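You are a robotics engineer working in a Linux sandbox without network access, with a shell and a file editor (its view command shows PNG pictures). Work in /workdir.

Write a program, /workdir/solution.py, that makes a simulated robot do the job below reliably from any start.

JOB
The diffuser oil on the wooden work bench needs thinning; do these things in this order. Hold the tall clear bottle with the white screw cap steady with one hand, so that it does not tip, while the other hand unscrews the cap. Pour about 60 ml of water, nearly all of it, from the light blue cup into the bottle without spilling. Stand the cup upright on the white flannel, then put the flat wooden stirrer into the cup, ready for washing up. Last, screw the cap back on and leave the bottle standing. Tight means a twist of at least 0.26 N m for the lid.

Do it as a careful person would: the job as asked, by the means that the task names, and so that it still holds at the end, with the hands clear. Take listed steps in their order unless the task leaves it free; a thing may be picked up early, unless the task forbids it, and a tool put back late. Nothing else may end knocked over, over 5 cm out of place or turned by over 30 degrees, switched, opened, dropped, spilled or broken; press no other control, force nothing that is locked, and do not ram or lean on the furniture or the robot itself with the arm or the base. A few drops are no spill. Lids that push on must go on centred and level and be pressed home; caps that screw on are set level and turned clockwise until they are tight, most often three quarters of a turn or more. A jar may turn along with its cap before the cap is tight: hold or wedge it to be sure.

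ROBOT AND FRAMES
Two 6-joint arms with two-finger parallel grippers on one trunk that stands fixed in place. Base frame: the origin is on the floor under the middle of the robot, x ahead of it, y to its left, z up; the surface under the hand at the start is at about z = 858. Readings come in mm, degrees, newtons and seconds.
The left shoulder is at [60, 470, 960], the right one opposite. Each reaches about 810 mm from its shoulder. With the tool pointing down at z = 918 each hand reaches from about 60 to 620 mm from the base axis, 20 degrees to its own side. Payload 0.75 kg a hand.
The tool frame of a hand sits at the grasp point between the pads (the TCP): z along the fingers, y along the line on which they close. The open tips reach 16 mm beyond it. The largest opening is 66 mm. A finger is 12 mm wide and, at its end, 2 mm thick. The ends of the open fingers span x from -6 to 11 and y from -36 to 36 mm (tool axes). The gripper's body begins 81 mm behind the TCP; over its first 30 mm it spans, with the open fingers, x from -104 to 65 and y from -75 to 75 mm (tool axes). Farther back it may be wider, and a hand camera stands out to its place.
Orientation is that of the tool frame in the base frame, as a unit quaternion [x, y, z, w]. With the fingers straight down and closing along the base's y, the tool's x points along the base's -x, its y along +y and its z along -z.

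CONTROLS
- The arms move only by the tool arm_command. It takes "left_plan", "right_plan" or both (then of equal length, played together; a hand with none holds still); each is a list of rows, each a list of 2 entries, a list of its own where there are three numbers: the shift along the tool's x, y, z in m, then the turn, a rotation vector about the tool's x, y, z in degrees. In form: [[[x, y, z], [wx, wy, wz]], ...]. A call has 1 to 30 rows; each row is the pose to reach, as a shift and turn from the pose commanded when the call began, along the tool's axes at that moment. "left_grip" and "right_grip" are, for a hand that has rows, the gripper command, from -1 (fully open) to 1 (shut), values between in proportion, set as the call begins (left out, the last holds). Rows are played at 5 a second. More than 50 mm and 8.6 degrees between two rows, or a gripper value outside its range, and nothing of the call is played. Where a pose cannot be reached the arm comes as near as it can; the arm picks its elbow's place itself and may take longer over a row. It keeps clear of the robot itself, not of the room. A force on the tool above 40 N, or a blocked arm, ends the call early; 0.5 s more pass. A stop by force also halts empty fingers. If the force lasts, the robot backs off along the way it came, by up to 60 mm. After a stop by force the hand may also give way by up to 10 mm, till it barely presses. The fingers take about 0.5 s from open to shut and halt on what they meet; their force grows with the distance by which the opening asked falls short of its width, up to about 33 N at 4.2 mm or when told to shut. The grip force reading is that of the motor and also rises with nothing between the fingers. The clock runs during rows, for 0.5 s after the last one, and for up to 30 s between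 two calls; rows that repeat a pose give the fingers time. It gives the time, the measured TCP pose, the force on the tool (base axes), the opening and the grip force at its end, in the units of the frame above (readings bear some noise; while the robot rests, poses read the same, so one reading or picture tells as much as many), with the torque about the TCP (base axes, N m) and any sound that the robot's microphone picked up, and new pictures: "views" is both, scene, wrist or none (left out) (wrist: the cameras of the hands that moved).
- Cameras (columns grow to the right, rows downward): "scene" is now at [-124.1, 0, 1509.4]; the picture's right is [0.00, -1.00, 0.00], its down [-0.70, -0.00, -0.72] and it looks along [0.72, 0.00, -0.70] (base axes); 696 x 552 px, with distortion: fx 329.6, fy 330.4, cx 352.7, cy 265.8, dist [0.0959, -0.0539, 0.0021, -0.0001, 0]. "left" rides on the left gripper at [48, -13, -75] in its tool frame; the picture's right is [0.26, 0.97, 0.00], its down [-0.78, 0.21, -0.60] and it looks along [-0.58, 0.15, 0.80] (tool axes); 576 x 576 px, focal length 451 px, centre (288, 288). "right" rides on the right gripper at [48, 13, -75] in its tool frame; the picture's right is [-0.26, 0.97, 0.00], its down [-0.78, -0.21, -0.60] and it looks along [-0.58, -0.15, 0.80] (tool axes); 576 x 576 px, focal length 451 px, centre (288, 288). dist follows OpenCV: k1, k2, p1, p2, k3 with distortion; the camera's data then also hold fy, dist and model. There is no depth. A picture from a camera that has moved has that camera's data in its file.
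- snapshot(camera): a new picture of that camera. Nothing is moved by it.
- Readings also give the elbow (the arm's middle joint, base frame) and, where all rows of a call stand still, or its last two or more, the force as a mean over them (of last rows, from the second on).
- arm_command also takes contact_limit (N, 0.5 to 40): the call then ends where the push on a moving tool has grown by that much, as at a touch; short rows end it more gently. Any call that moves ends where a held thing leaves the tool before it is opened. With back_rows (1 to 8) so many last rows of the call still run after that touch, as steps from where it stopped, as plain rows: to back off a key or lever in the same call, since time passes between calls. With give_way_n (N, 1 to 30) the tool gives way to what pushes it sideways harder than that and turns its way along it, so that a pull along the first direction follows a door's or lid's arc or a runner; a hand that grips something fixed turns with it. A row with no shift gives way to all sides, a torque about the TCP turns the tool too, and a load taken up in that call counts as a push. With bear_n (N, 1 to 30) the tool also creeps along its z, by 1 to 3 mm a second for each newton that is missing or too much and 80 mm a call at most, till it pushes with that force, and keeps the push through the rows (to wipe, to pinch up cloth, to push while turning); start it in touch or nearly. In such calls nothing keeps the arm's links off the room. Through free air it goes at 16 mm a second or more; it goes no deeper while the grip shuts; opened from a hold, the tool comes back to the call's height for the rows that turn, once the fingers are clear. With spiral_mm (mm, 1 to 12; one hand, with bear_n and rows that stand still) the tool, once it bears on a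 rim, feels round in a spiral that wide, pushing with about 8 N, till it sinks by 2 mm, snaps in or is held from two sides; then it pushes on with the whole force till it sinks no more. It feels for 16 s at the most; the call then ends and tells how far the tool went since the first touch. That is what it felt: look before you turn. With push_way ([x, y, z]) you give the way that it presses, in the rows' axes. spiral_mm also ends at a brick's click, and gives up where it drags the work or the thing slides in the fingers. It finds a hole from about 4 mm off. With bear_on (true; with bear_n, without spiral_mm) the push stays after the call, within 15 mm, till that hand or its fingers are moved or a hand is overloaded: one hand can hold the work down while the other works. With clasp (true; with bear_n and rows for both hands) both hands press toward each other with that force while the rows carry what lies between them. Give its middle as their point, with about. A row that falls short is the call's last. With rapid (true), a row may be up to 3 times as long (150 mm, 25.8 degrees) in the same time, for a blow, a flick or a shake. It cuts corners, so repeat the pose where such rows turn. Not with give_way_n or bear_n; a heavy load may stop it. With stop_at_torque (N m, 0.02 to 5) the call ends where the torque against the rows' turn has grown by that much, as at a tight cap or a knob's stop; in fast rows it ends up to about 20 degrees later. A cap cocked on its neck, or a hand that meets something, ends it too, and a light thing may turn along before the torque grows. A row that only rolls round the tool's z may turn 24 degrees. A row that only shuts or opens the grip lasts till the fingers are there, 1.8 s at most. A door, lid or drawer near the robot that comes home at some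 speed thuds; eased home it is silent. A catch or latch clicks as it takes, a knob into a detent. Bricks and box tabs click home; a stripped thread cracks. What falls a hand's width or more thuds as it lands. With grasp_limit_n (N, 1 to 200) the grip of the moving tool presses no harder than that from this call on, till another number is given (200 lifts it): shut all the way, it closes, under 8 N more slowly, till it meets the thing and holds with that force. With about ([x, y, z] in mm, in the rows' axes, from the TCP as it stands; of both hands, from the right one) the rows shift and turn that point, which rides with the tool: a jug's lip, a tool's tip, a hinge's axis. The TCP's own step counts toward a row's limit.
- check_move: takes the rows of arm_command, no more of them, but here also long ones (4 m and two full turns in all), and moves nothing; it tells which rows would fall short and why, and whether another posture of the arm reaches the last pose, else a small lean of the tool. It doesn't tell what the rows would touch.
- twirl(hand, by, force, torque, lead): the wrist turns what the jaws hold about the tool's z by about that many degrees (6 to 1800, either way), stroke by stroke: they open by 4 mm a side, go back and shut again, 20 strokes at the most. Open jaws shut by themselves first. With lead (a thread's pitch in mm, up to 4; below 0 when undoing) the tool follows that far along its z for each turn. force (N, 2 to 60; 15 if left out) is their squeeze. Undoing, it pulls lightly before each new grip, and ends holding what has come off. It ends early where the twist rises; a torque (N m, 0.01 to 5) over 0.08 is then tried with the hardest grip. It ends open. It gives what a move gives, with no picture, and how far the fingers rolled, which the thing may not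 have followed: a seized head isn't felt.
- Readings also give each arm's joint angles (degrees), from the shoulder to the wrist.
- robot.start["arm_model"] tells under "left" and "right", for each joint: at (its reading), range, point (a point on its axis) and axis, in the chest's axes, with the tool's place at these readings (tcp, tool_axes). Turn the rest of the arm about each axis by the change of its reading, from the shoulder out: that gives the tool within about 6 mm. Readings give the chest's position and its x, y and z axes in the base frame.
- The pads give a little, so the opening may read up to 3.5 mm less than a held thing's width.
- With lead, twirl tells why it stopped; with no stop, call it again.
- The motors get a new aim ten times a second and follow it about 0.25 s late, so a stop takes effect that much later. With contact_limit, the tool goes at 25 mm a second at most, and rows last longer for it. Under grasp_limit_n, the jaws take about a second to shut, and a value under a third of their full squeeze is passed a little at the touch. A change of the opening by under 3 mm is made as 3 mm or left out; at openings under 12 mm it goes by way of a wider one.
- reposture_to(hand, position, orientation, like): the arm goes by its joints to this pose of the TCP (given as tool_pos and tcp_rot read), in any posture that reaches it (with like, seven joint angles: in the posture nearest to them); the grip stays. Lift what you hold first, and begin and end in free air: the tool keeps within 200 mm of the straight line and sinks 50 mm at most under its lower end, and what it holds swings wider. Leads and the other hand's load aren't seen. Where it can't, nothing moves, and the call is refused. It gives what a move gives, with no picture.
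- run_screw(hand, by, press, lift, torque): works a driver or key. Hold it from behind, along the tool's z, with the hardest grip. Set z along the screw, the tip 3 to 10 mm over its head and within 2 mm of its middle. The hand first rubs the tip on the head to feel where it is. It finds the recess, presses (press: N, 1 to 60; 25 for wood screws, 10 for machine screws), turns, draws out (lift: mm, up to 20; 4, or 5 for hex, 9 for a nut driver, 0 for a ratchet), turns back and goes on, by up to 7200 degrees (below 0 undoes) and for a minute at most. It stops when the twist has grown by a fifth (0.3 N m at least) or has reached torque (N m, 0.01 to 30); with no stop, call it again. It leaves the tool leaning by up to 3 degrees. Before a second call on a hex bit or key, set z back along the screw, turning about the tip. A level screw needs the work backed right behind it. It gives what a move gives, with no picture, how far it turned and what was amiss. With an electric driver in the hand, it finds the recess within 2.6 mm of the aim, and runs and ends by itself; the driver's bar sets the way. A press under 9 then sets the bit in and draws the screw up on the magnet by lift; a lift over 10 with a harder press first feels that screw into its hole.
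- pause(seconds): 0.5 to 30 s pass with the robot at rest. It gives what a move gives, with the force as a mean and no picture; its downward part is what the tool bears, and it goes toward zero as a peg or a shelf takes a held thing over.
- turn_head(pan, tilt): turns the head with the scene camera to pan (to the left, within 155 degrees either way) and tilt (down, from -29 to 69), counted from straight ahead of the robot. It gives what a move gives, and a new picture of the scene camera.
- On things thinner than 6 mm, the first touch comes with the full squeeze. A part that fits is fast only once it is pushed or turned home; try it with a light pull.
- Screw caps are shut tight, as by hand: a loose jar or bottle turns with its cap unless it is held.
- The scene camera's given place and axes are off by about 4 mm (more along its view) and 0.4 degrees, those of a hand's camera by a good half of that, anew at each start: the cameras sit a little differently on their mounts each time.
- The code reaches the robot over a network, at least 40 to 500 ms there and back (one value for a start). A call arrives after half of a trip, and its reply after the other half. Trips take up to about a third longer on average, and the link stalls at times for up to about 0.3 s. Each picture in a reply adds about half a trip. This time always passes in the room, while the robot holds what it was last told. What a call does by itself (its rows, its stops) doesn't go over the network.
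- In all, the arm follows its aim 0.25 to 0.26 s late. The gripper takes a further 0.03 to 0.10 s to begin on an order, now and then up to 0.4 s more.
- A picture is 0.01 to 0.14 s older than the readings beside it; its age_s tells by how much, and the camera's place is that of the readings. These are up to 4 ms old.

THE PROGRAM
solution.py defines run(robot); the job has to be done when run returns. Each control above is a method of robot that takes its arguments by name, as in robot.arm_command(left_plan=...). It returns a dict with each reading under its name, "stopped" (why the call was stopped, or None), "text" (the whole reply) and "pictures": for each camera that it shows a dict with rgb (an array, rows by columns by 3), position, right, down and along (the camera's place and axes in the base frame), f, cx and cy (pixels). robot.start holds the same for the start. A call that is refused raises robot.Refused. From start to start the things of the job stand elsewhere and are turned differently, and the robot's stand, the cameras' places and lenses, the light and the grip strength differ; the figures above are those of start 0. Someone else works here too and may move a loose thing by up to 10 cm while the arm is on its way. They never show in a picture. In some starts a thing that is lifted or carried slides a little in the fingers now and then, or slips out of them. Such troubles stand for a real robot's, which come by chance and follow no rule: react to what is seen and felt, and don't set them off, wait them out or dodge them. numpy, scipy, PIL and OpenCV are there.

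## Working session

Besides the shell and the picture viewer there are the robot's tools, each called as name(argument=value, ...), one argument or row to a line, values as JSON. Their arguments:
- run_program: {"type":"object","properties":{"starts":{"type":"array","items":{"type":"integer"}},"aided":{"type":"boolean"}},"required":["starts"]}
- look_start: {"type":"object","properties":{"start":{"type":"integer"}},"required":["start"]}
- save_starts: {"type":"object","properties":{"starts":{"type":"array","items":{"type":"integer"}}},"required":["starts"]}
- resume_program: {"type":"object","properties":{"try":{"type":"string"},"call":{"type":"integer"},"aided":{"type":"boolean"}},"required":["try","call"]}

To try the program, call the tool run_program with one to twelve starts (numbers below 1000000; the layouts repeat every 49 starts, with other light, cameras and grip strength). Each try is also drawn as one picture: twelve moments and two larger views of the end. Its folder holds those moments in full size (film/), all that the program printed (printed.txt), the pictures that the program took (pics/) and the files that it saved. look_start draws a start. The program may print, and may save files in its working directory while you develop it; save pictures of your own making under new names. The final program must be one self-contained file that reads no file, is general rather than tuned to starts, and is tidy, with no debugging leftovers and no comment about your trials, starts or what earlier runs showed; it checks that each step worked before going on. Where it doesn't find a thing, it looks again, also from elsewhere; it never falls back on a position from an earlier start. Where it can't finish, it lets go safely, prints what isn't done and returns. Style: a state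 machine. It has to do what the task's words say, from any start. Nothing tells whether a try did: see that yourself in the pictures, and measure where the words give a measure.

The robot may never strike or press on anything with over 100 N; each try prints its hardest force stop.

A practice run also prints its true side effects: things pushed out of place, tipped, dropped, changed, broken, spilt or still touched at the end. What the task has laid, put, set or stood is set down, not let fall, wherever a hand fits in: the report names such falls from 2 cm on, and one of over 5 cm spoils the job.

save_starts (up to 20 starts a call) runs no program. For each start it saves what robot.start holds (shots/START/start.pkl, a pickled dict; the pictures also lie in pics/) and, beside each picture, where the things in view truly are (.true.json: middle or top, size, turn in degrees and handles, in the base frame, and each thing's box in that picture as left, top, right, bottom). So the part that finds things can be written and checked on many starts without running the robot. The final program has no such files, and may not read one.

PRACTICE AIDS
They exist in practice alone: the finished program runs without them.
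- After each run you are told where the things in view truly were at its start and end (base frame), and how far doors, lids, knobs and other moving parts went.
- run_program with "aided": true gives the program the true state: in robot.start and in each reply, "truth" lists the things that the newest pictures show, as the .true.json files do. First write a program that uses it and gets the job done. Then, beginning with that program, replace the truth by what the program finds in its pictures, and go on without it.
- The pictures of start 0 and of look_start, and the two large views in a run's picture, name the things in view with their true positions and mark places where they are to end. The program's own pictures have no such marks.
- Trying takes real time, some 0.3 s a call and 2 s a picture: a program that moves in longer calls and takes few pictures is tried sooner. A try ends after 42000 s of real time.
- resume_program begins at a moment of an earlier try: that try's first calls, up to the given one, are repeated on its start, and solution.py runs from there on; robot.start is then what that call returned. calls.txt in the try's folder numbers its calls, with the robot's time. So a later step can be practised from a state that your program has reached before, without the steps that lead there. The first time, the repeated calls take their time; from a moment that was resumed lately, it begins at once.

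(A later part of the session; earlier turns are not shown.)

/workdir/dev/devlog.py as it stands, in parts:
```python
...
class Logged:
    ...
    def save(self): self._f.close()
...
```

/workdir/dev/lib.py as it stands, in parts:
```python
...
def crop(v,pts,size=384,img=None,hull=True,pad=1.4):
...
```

View /workdir/m.png

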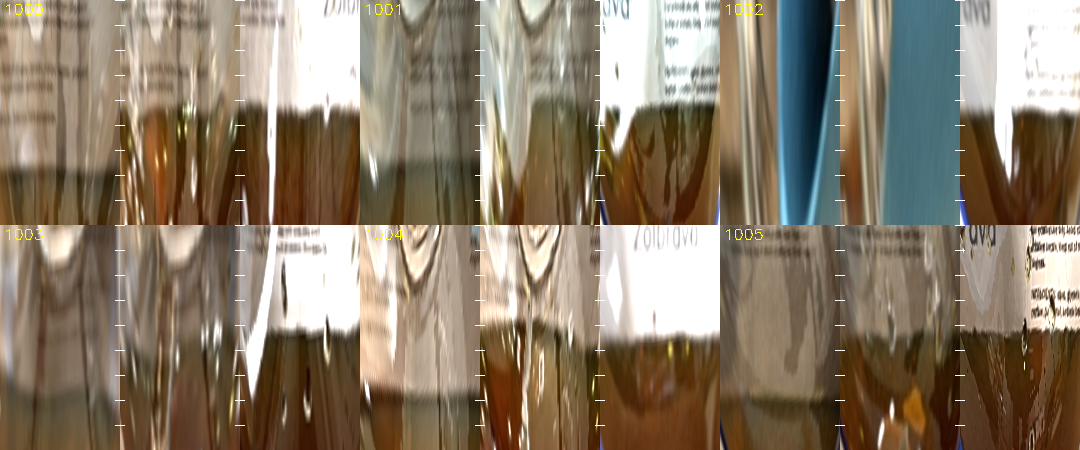

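```bash
cd /workdir/dev; cat > t42.py <<'EOF'
import sys,glob,os,numpy as np,cv2
from PIL import Image
ims=[]
for name in sys.argv[1:]:
    d='../runs/'+name; C=[l.split() for l in open(d+'/calls.txt')]
    ks=[int(c[0]) for c in C if c[-1]=='reposture_to'][2::2]
    F=sorted(glob.glob(d+'/pics/*.png'))
    for k in ks:
        n=sum(c[-1] in('snapshot','turn_head') for c in C[2:k])+23
        for f in [x for x in F[n-5:n] if 'scene' not in x][-3:]:
            o=cv2.resize(np.asarray(Image.open(f).convert('RGB')),(400,400),interpolation=cv2.INTER_AREA); cv2.putText(o,name[9:]+' '+os.path.basename(f),(3,14),0,.5,(255,255,0),1); ims.append(o)
Image.fromarray(np.vstack([np.hstack(ims[i:i+3]) for i in range(0,len(ims),3)])).save('../m.png')
EOF
python t42.py 043_start1004 043_start1005; python - <<'EOF'
import glob,numpy as np
from PIL import Image
ims=[]
for s in range(1000,1006):
    im=Image.open(glob.glob(f'/workdir/runs/043_start{s}/film/11_*')[0]).convert('RGB'); w,h=im.size
    ims.append(np.asarray(im.crop((int(w*.38),int(h*.22),int(w*.78),int(h*.62))).resize((480,380),Image.LANCZOS)))
print(w,h); Image.fromarray(np.vstack([np.hstack(ims[:3]),np.hstack(ims[3:])])).save('/workdir/m2.png')
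EOF
```

```text
640 400
```

View /workdir/m.png

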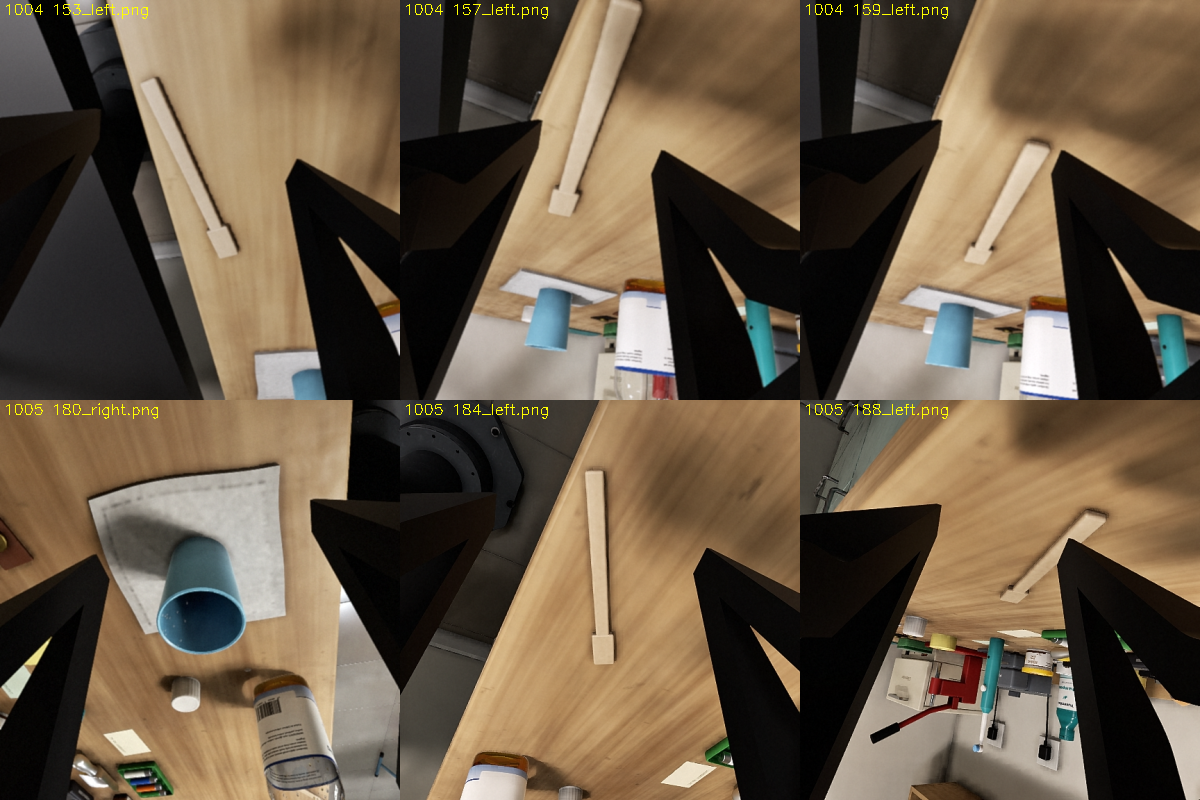

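View /workdir/m2.png

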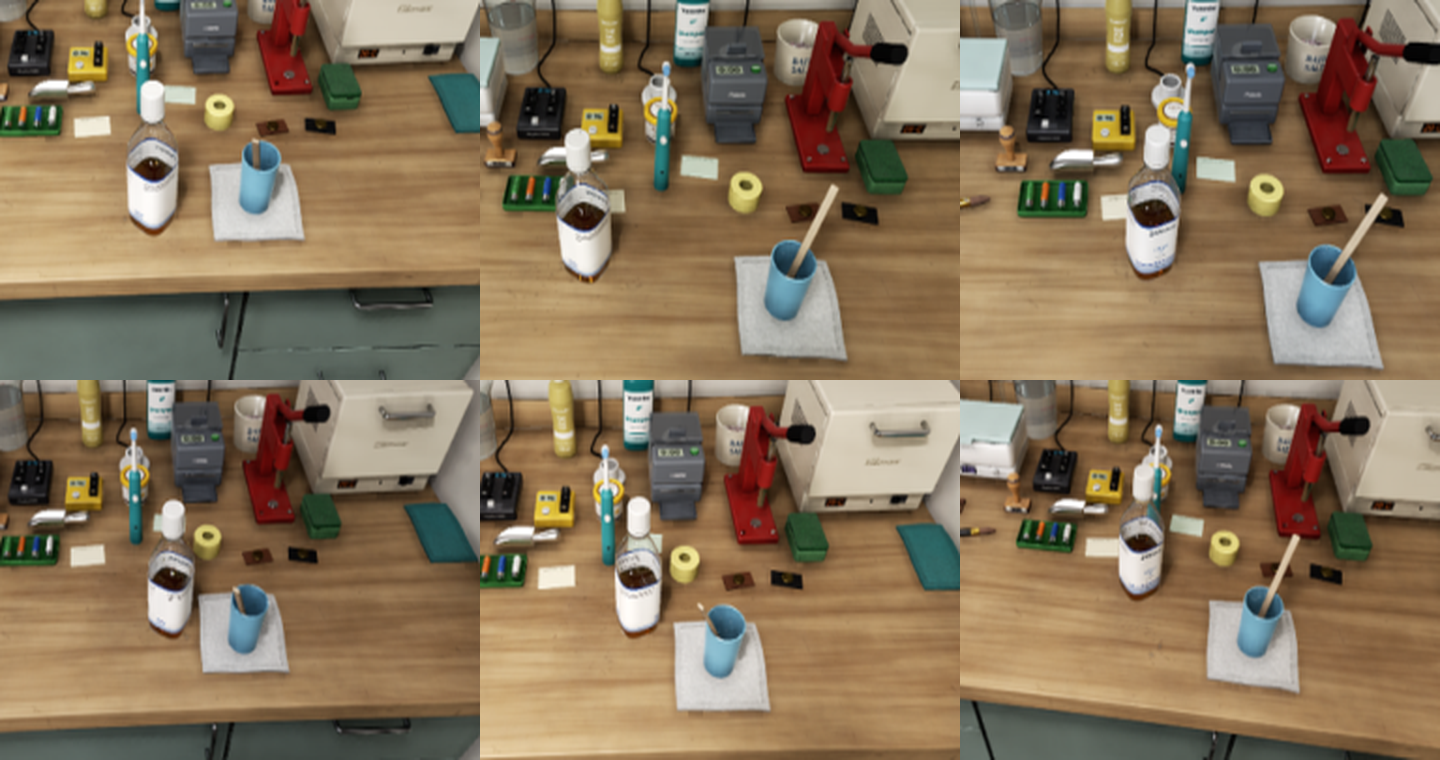

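```bash
cd /workdir; cat dev/[a-z]_*.py | cmp - solution.py && cmp solution.py runs/043_start1000/solution.py && echo same
```

```text
same
```

run_program(
  starts=[1006,1007,1008,1009,1010,1011],
)

```text
start 1006: the program ran to its end; ended at 548 s after 233 calls; force stops 0; side effects: none; picture: runs/044_start1006/film.png
truly, at the start (base frame, mm): diffuser oil bottle middle [389.0, -15.0, 971.0], turned 144.0 degrees; soaking beaker middle [531.0, 299.0, 907.0], turned -108.0 degrees; face flannel middle [374.0, -210.0, 868.0], its own corners [[304.0, -119.0, 868.0], [284.0, -275.0, 868.0], [439.0, -298.0, 868.0], [459.0, -142.0, 868.0]], 100% lying open; wooden stirrer middle [352.0, 353.0, 868.0], turned -144.0 degrees; stud press lever middle [596.0, -359.0, 1092.0], turned to -0.0 degrees (shut 0.0, open 32.0); leather tab middle [529.0, -393.0, 869.0], turned -108.0 degrees; leather tab middle [538.0, -294.0, 869.0], turned -88.0 degrees; stud press ram middle [662.0, -366.0, 982.0], slid to 0.0 (shut 0.0, open 37.0); sponge middle [612.0, -461.0, 881.0]; hot towel cabinet door middle [668.0, -613.0, 996.0], turned to 0.0 degrees (shut 0.0, open 88.0); make-up brush middle [620.0, 404.0, 872.0], turned -84.0 degrees; spare brush head middle [627.0, 529.0, 872.0], turned -106.0 degrees
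truly, at the end (base frame, mm): diffuser oil bottle middle [390.0, -22.0, 971.0], turned 142.0 degrees; soaking beaker middle [353.0, -208.0, 912.0], turned -176.0 degrees; face flannel middle [374.0, -210.0, 868.0], its own corners [[304.0, -119.0, 868.0], [284.0, -275.0, 868.0], [439.0, -298.0, 868.0], [459.0, -142.0, 868.0]], 100% lying open; wooden stirrer middle [337.0, -189.0, 953.0], turned -50.0 degrees; stud press lever middle [596.0, -359.0, 1092.0], turned to -0.0 degrees (shut 0.0, open 32.0); leather tab middle [529.0, -393.0, 869.0], turned -108.0 degrees
truly, parts that move: stud press lever turns from 0 (shut) to 32 (open) degrees: -0 at the start, -0 to -0 on the way, -0 at the end; stud press ram slides from 0 (shut) to 37 (open) mm: 0 at the start, 0 to 0 on the way, 0 at the end; hot towel cabinet door turns from 0 (shut) to 88 (open) degrees: 0 at the start, 0 to 0 on the way, 0 at the end; hot towel cabinet switch slides from 0 (shut) to 14 (open) mm: 0 at the start, 0 to 0 on the way, 0 at the end; electric toothbrush power button slides from 0 (shut) to 3 (open) mm: -0 at the start, -0 to -0 on the way, -0 at the end; label printer print button slides from 0 (shut) to 3 (open) mm: -0 at the start, -0 to -0 on the way, -0 at the end; battery tester test button slides from 0 (shut) to 3 (open) mm: -0 at the start, -0 to -0 on the way, -0 at the end; right bench unit top drawer slides from 0 (shut) to 504 (open) mm: 0 at the start, 0 to 0 on the way, 0 at the end

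start 1007: the program ran to its end; ended at 627 s after 269 calls; force stops 0; side effects: none; picture: runs/044_start1007/film.png
truly, at the start (base frame, mm): diffuser oil bottle middle [479.0, 53.0, 976.0], turned 39.0 degrees; soaking beaker middle [551.0, 187.0, 912.0], turned -70.0 degrees; face flannel middle [413.0, -242.0, 873.0], its own corners [[341.0, -154.0, 873.0], [326.0, -311.0, 873.0], [482.0, -328.0, 873.0], [497.0, -172.0, 872.0]], 100% lying open; wooden stirrer middle [351.0, 307.0, 872.0], turned 100.0 degrees; stud press lever middle [641.0, -385.0, 1097.0], turned to -0.0 degrees (shut 0.0, open 32.0); leather tab middle [574.0, -421.0, 874.0], turned -106.0 degrees; leather tab middle [581.0, -321.0, 874.0], turned -86.0 degrees; spare brush head middle [644.0, 504.0, 877.0], turned -104.0 degrees; stud press ram middle [706.0, -389.0, 987.0], slid to 0.0 (shut 0.0, open 37.0); make-up brush middle [640.0, 379.0, 877.0], turned -82.0 degrees; sponge middle [660.0, -486.0, 886.0]
truly, at the end (base frame, mm): diffuser oil bottle middle [479.0, 51.0, 976.0], turned 12.0 degrees; soaking beaker middle [410.0, -243.0, 917.0], turned -124.0 degrees; face flannel middle [413.0, -242.0, 873.0], its own corners [[341.0, -154.0, 873.0], [326.0, -311.0, 873.0], [482.0, -328.0, 873.0], [497.0, -172.0, 872.0]], 100% lying open; wooden stirrer middle [392.0, -226.0, 958.0], turned -44.0 degrees; stud press lever middle [641.0, -385.0, 1097.0], turned to -0.0 degrees (shut 0.0, open 32.0); leather tab middle [574.0, -421.0, 874.0], turned -106.0 degrees
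truly, parts that move: stud press lever turns from 0 (shut) to 32 (open) degrees: -0 at the start, -0 to -0 on the way, -0 at the end; stud press ram slides from 0 (shut) to 37 (open) mm: 0 at the start, 0 to 0 on the way, 0 at the end; hot towel cabinet door turns from 0 (shut) to 88 (open) degrees: 0 at the start, 0 to 0 on the way, 0 at the end; electric toothbrush power button slides from 0 (shut) to 3 (open) mm: -0 at the start, -0 to -0 on the way, -0 at the end; battery tester test button slides from 0 (shut) to 3 (open) mm: -0 at the start, -0 to -0 on the way, -0 at the end; label printer print button slides from 0 (shut) to 3 (open) mm: -0 at the start, -0 to -0 on the way, -0 at the end; battery charger switch slides from 0 (shut) to 14 (open) mm: 0 at the start, 0 to 0 on the way, 0 at the end; left bench unit top drawer slides from 0 (shut) to 504 (open) mm: 0 at the start, 0 to 0 on the way, 0 at the end

start 1008: the program ran to its end; ended at 516 s after 235 calls; force stops 0; side effects: none; picture: runs/044_start1008/film.png
truly, at the start (base frame, mm): diffuser oil bottle middle [422.0, 64.0, 968.0], turned -70.0 degrees; soaking beaker middle [414.0, 249.0, 904.0], turned -38.0 degrees; face flannel middle [375.0, -182.0, 864.0], its own corners [[296.0, -99.0, 864.0], [292.0, -256.0, 864.0], [449.0, -263.0, 864.0], [454.0, -106.0, 864.0]], 100% lying open; wooden stirrer middle [287.0, 133.0, 864.0], turned -69.0 degrees; stud press lever middle [611.0, -309.0, 1089.0], turned to -0.0 degrees (shut 0.0, open 32.0); make-up brush middle [559.0, 452.0, 868.0], turned -78.0 degrees; spare brush head middle [554.0, 578.0, 869.0], turned -100.0 degrees; leather tab middle [547.0, -349.0, 866.0], turned -102.0 degrees; rechargeable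 battery middle [575.0, 305.0, 872.0], turned -90.0 degrees; lid middle [422.0, 64.0, 1063.0], turned -70.0 degrees; rechargeable battery middle [575.0, 277.0, 872.0], turned -90.0 degrees; leather tab middle [547.0, -249.0, 866.0], turned -82.0 degrees; sponge middle [638.0, -409.0, 878.0]; hot towel cabinet door middle [707.0, -554.0, 993.0], turned to 0.0 degrees (shut 0.0, open 88.0); stud press ram middle [677.0, -309.0, 978.0], slid to 0.0 (shut 0.0, open 37.0)
truly, at the end (base frame, mm): diffuser oil bottle middle [418.0, 64.0, 968.0], turned -87.0 degrees; soaking beaker middle [377.0, -182.0, 909.0], turned -100.0 degrees; face flannel middle [375.0, -182.0, 864.0], its own corners [[296.0, -99.0, 864.0], [292.0, -256.0, 864.0], [449.0, -263.0, 864.0], [454.0, -106.0, 864.0]], 100% lying open; wooden stirrer middle [359.0, -164.0, 950.0], turned -46.0 degrees; stud press lever middle [611.0, -309.0, 1089.0], turned to -0.0 degrees (shut 0.0, open 32.0); make-up brush middle [559.0, 452.0, 868.0], turned -78.0 degrees; spare brush head middle [554.0, 578.0, 869.0], turned -100.0 degrees; lid middle [418.0, 64.0, 1063.0], turned -89.0 degrees
truly, parts that move: stud press lever turns from 0 (shut) to 32 (open) degrees: -0 at the start, -0 to -0 on the way, -0 at the end; hot towel cabinet door turns from 0 (shut) to 88 (open) degrees: 0 at the start, 0 to 0 on the way, 0 at the end; stud press ram slides from 0 (shut) to 37 (open) mm: 0 at the start, 0 to 0 on the way, 0 at the end; hot towel cabinet switch slides from 0 (shut) to 14 (open) mm: 0 at the start, 0 to 0 on the way, 0 at the end; electric toothbrush power button slides from 0 (shut) to 3 (open) mm: -0 at the start, -0 to -0 on the way, -0 at the end; label printer print button slides from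 0 (shut) to 3 (open) mm: -0 at the start, -0 to -0 on the way, -0 at the end; battery tester test button slides from 0 (shut) to 3 (open) mm: -0 at the start, -0 to -0 on the way, -0 at the end; right bench unit top drawer slides from 0 (shut) to 504 (open) mm: 0 at the start, 0 to 0 on the way, 0 at the end

start 1009: the program ran to its end; ended at 647 s after 305 calls; force stops 0; side effects: none; picture: runs/044_start1009/film.png
truly, at the start (base frame, mm): diffuser oil bottle middle [428.0, 50.0, 973.0], turned -152.0 degrees; soaking beaker middle [447.0, 230.0, 909.0], turned -73.0 degrees; face flannel middle [343.0, -228.0, 869.0], its own corners [[266.0, -142.0, 869.0], [258.0, -300.0, 869.0], [415.0, -310.0, 869.0], [423.0, -153.0, 869.0]], 100% lying open; wooden stirrer middle [287.0, 339.0, 869.0], turned 118.0 degrees; stud press lever middle [576.0, -360.0, 1094.0], turned to -0.0 degrees (shut 0.0, open 32.0); leather tab middle [511.0, -399.0, 871.0], turned -103.0 degrees; spare brush head middle [540.0, 528.0, 874.0], turned -101.0 degrees; make-up brush middle [543.0, 403.0, 873.0], turned -79.0 degrees; leather tab middle [513.0, -299.0, 871.0], turned -83.0 degrees; stud press ram middle [642.0, -362.0, 983.0], slid to 0.0 (shut 0.0, open 37.0); sponge middle [600.0, -461.0, 883.0]; hot towel cabinet door middle [666.0, -607.0, 997.0], turned to 0.0 degrees (shut 0.0, open 88.0); wide-tooth comb middle [619.0, 499.0, 869.0], turned -85.0 degrees; flower brooch middle [574.0, 672.0, 876.0], turned -91.0 degrees; lid middle [428.0, 50.0, 1068.0], turned -152.0 degrees
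truly, at the end (base frame, mm): diffuser oil bottle middle [427.0, 50.0, 973.0], turned -163.0 degrees; soaking beaker middle [330.0, -212.0, 914.0], turned -139.0 degrees; face flannel middle [343.0, -228.0, 869.0], its own corners [[266.0, -142.0, 869.0], [258.0, -300.0, 869.0], [415.0, -310.0, 869.0], [423.0, -153.0, 869.0]], 100% lying open; wooden stirrer middle [313.0, -194.0, 955.0], turned -48.0 degrees; stud press lever middle [576.0, -360.0, 1094.0], turned to -0.0 degrees (shut 0.0, open 32.0); leather tab middle [511.0, -399.0, 871.0], turned -103.0 degrees; spare brush head middle [540.0, 528.0, 874.0], turned -101.0 degrees; stud press ram middle [642.0, -362.0, 983.0], slid to 0.0 (shut 0.0, open 37.0); make-up brush middle [543.0, 403.0, 873.0], turned -79.0 degrees; leather tab middle [513.0, -299.0, 871.0], turned -83.0 degrees
truly, parts that move: stud press lever turns from 0 (shut) to 32 (open) degrees: -0 at the start, -0 to -0 on the way, -0 at the end; stud press ram slides from 0 (shut) to 37 (open) mm: 0 at the start, 0 to 0 on the way, 0 at the end; hot towel cabinet door turns from 0 (shut) to 88 (open) degrees: 0 at the start, 0 to 0 on the way, 0 at the end; hot towel cabinet switch slides from 0 (shut) to 14 (open) mm: 0 at the start, 0 to 0 on the way, 0 at the end; label printer print button slides from 0 (shut) to 3 (open) mm: -0 at the start, -0 to -0 on the way, -0 at the end; electric toothbrush power button slides from 0 (shut) to 3 (open) mm: -0 at the start, -0 to -0 on the way, -0 at the end; battery tester test button slides from 0 (shut) to 3 (open) mm: -0 at the start, -0 to -0 on the way, -0 at the end; left bench unit top drawer slides from 0 (shut) to 504 (open) mm: 0 at the start, 0 to 0 on the way, 0 at the end
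Trouble in putting the stirrer into the cup: the stirrer is not in front of the fingers

start 1010: the program ran to its end; ended at 502 s after 246 calls; force stops 0; side effects: none; picture: runs/044_start1010/film.png
truly, at the start (base frame, mm): diffuser oil bottle middle [396.0, 49.0, 976.0], turned -93.0 degrees; soaking beaker middle [473.0, 319.0, 912.0], turned 112.0 degrees; face flannel middle [390.0, -174.0, 872.0], its own corners [[308.0, -94.0, 872.0], [310.0, -251.0, 872.0], [467.0, -253.0, 872.0], [466.0, -95.0, 872.0]], 100% lying open; wooden stirrer middle [287.0, 267.0, 872.0], turned -92.0 degrees; make-up brush middle [552.0, 467.0, 876.0], turned -76.0 degrees; stud press lever middle [630.0, -293.0, 1097.0], turned to -0.0 degrees (shut 0.0, open 32.0); spare brush head middle [543.0, 592.0, 876.0], turned -98.0 degrees; leather tab middle [568.0, -335.0, 874.0], turned -100.0 degrees; rechargeable battery middle [573.0, 319.0, 880.0], turned -88.0 degrees; rechargeable battery middle [574.0, 292.0, 880.0], turned -88.0 degrees; battery tray middle [575.0, 275.0, 875.0], turned -88.0 degrees; lid middle [396.0, 49.0, 1071.0], turned -93.0 degrees; wide-tooth comb middle [623.0, 567.0, 872.0], turned -82.0 degrees; rechargeable battery middle [576.0, 259.0, 880.0], turned -88.0 degrees
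truly, at the end (base frame, mm): diffuser oil bottle middle [394.0, 48.0, 976.0], turned -103.0 degrees; soaking beaker middle [389.0, -175.0, 917.0], turned 51.0 degrees; face flannel middle [390.0, -174.0, 872.0], its own corners [[308.0, -94.0, 872.0], [310.0, -251.0, 872.0], [467.0, -253.0, 872.0], [466.0, -95.0, 872.0]], 100% lying open; wooden stirrer middle [372.0, -156.0, 957.0], turned -47.0 degrees; stud press lever middle [630.0, -293.0, 1097.0], turned to -0.0 degrees (shut 0.0, open 32.0); make-up brush middle [552.0, 467.0, 876.0], turned -76.0 degrees; spare brush head middle [543.0, 592.0, 876.0], turned -98.0 degrees
truly, parts that move: stud press lever turns from 0 (shut) to 32 (open) degrees: -0 at the start, -0 to -0 on the way, -0 at the end; hot towel cabinet door turns from 0 (shut) to 88 (open) degrees: 0 at the start, 0 to 0 on the way, 0 at the end; stud press ram slides from 0 (shut) to 37 (open) mm: 0 at the start, 0 to 0 on the way, 0 at the end; hot towel cabinet switch slides from 0 (shut) to 14 (open) mm: 0 at the start, 0 to 0 on the way, 0 at the end; electric toothbrush power button slides from 0 (shut) to 3 (open) mm: -0 at the start, -0 to -0 on the way, -0 at the end; label printer print button slides from 0 (shut) to 3 (open) mm: -0 at the start, -0 to -0 on the way, -0 at the end; battery tester test button slides from 0 (shut) to 3 (open) mm: -0 at the start, -0 to -0 on the way, -0 at the end; battery charger switch slides from 0 (shut) to 14 (open) mm: 0 at the start, 0 to 0 on the way, 0 at the end

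start 1011: the program ran to its end; ended at 661 s after 299 calls; force stops 0; side effects: none; picture: runs/044_start1011/film.png
truly, at the start (base frame, mm): diffuser oil bottle middle [374.0, -92.0, 962.0], turned 15.0 degrees; soaking beaker middle [491.0, 100.0, 898.0], turned -168.0 degrees; face flannel middle [424.0, -333.0, 858.0], its own corners [[341.0, -254.0, 858.0], [346.0, -411.0, 858.0], [503.0, -409.0, 858.0], [498.0, -252.0, 858.0]], 100% lying open; wooden stirrer middle [290.0, 200.0, 858.0], turned 75.0 degrees; stud press lever middle [668.0, -446.0, 1083.0], turned to -0.0 degrees (shut 0.0, open 32.0); spare brush head middle [559.0, 437.0, 862.0], turned -97.0 degrees; lid middle [374.0, -92.0, 1057.0], turned 15.0 degrees; signet ring middle [556.0, 634.0, 865.0], turned -67.0 degrees; flower brooch middle [581.0, 583.0, 865.0], turned -87.0 degrees; leather tab middle [606.0, -489.0, 860.0], turned -99.0 degrees; make-up brush middle [572.0, 312.0, 862.0], turned -75.0 degrees; leather tab middle [600.0, -390.0, 860.0], turned -79.0 degrees; trinket dish middle [577.0, 641.0, 863.0], turned -87.0 degrees; tap aerator middle [598.0, 632.0, 867.0], turned -87.0 degrees
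truly, at the end (base frame, mm): diffuser oil bottle middle [372.0, -91.0, 962.0], turned 12.0 degrees; soaking beaker middle [419.0, -331.0, 903.0], turned 142.0 degrees; face flannel middle [424.0, -333.0, 858.0], its own corners [[341.0, -254.0, 858.0], [346.0, -411.0, 858.0], [503.0, -409.0, 858.0], [498.0, -252.0, 858.0]], 100% lying open; wooden stirrer middle [433.0, -352.0, 943.0], turned 123.0 degrees; stud press lever middle [668.0, -446.0, 1083.0], turned to -0.0 degrees (shut 0.0, open 32.0); lid middle [372.0, -91.0, 1057.0], turned 27.0 degrees; spare brush head middle [559.0, 437.0, 862.0], turned -97.0 degrees
truly, parts that move: stud press lever turns from 0 (shut) to 32 (open) degrees: -0 at the start, -0 to -0 on the way, -0 at the end; stud press ram slides from 0 (shut) to 37 (open) mm: 0 at the start, 0 to 0 on the way, 0 at the end; electric toothbrush power button slides from 0 (shut) to 3 (open) mm: -0 at the start, -0 to -0 on the way, -0 at the end; battery charger switch slides from 0 (shut) to 14 (open) mm: 0 at the start, 0 to 0 on the way, 0 at the end; ultraviolet steriliser start button slides from 0 (shut) to 3 (open) mm: -0 at the start, -0 to -0 on the way, -0 at the end; battery tester test button slides from 0 (shut) to 3 (open) mm: -0 at the start, -0 to -0 on the way, -0 at the end; battery tester bay spring contact slides from 0 (shut) to 4 (open) mm: -0 at the start, -0 to -0 on the way, -0 at the end; label printer print button slides from 0 (shut) to 3 (open) mm: -0 at the start, -0 to -0 on the way, -0 at the end
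Trouble in putting the stirrer into the cup: the right arm was stopped: stopped in row 7 (right hand): the held thing left the tool; the commanded pose is now the measured one
```

```bash
cd /workdir/dev; python t42.py 044_start1009 044_start1011; cp ../m.png ../m3.png; python t41.py 044_start10{06,07,08,09,10,11}; python - <<'EOF'
import glob,numpy as np
from PIL import Image
ims=[]
for s in range(1006,1012):
    im=Image.open(glob.glob(f'/workdir/runs/044_start{s}/film/11_*')[0]).convert('RGB'); w,h=im.size
    ims.append(np.asarray(im.crop((int(w*.38),int(h*.22),int(w*.78),int(h*.62))).resize((440,330),Image.LANCZOS)))
Image.fromarray(np.vstack([np.hstack(ims[:3]),np.hstack(ims[3:])])).save('/workdir/m2.png')
EOF
```

```text
(no output)
```

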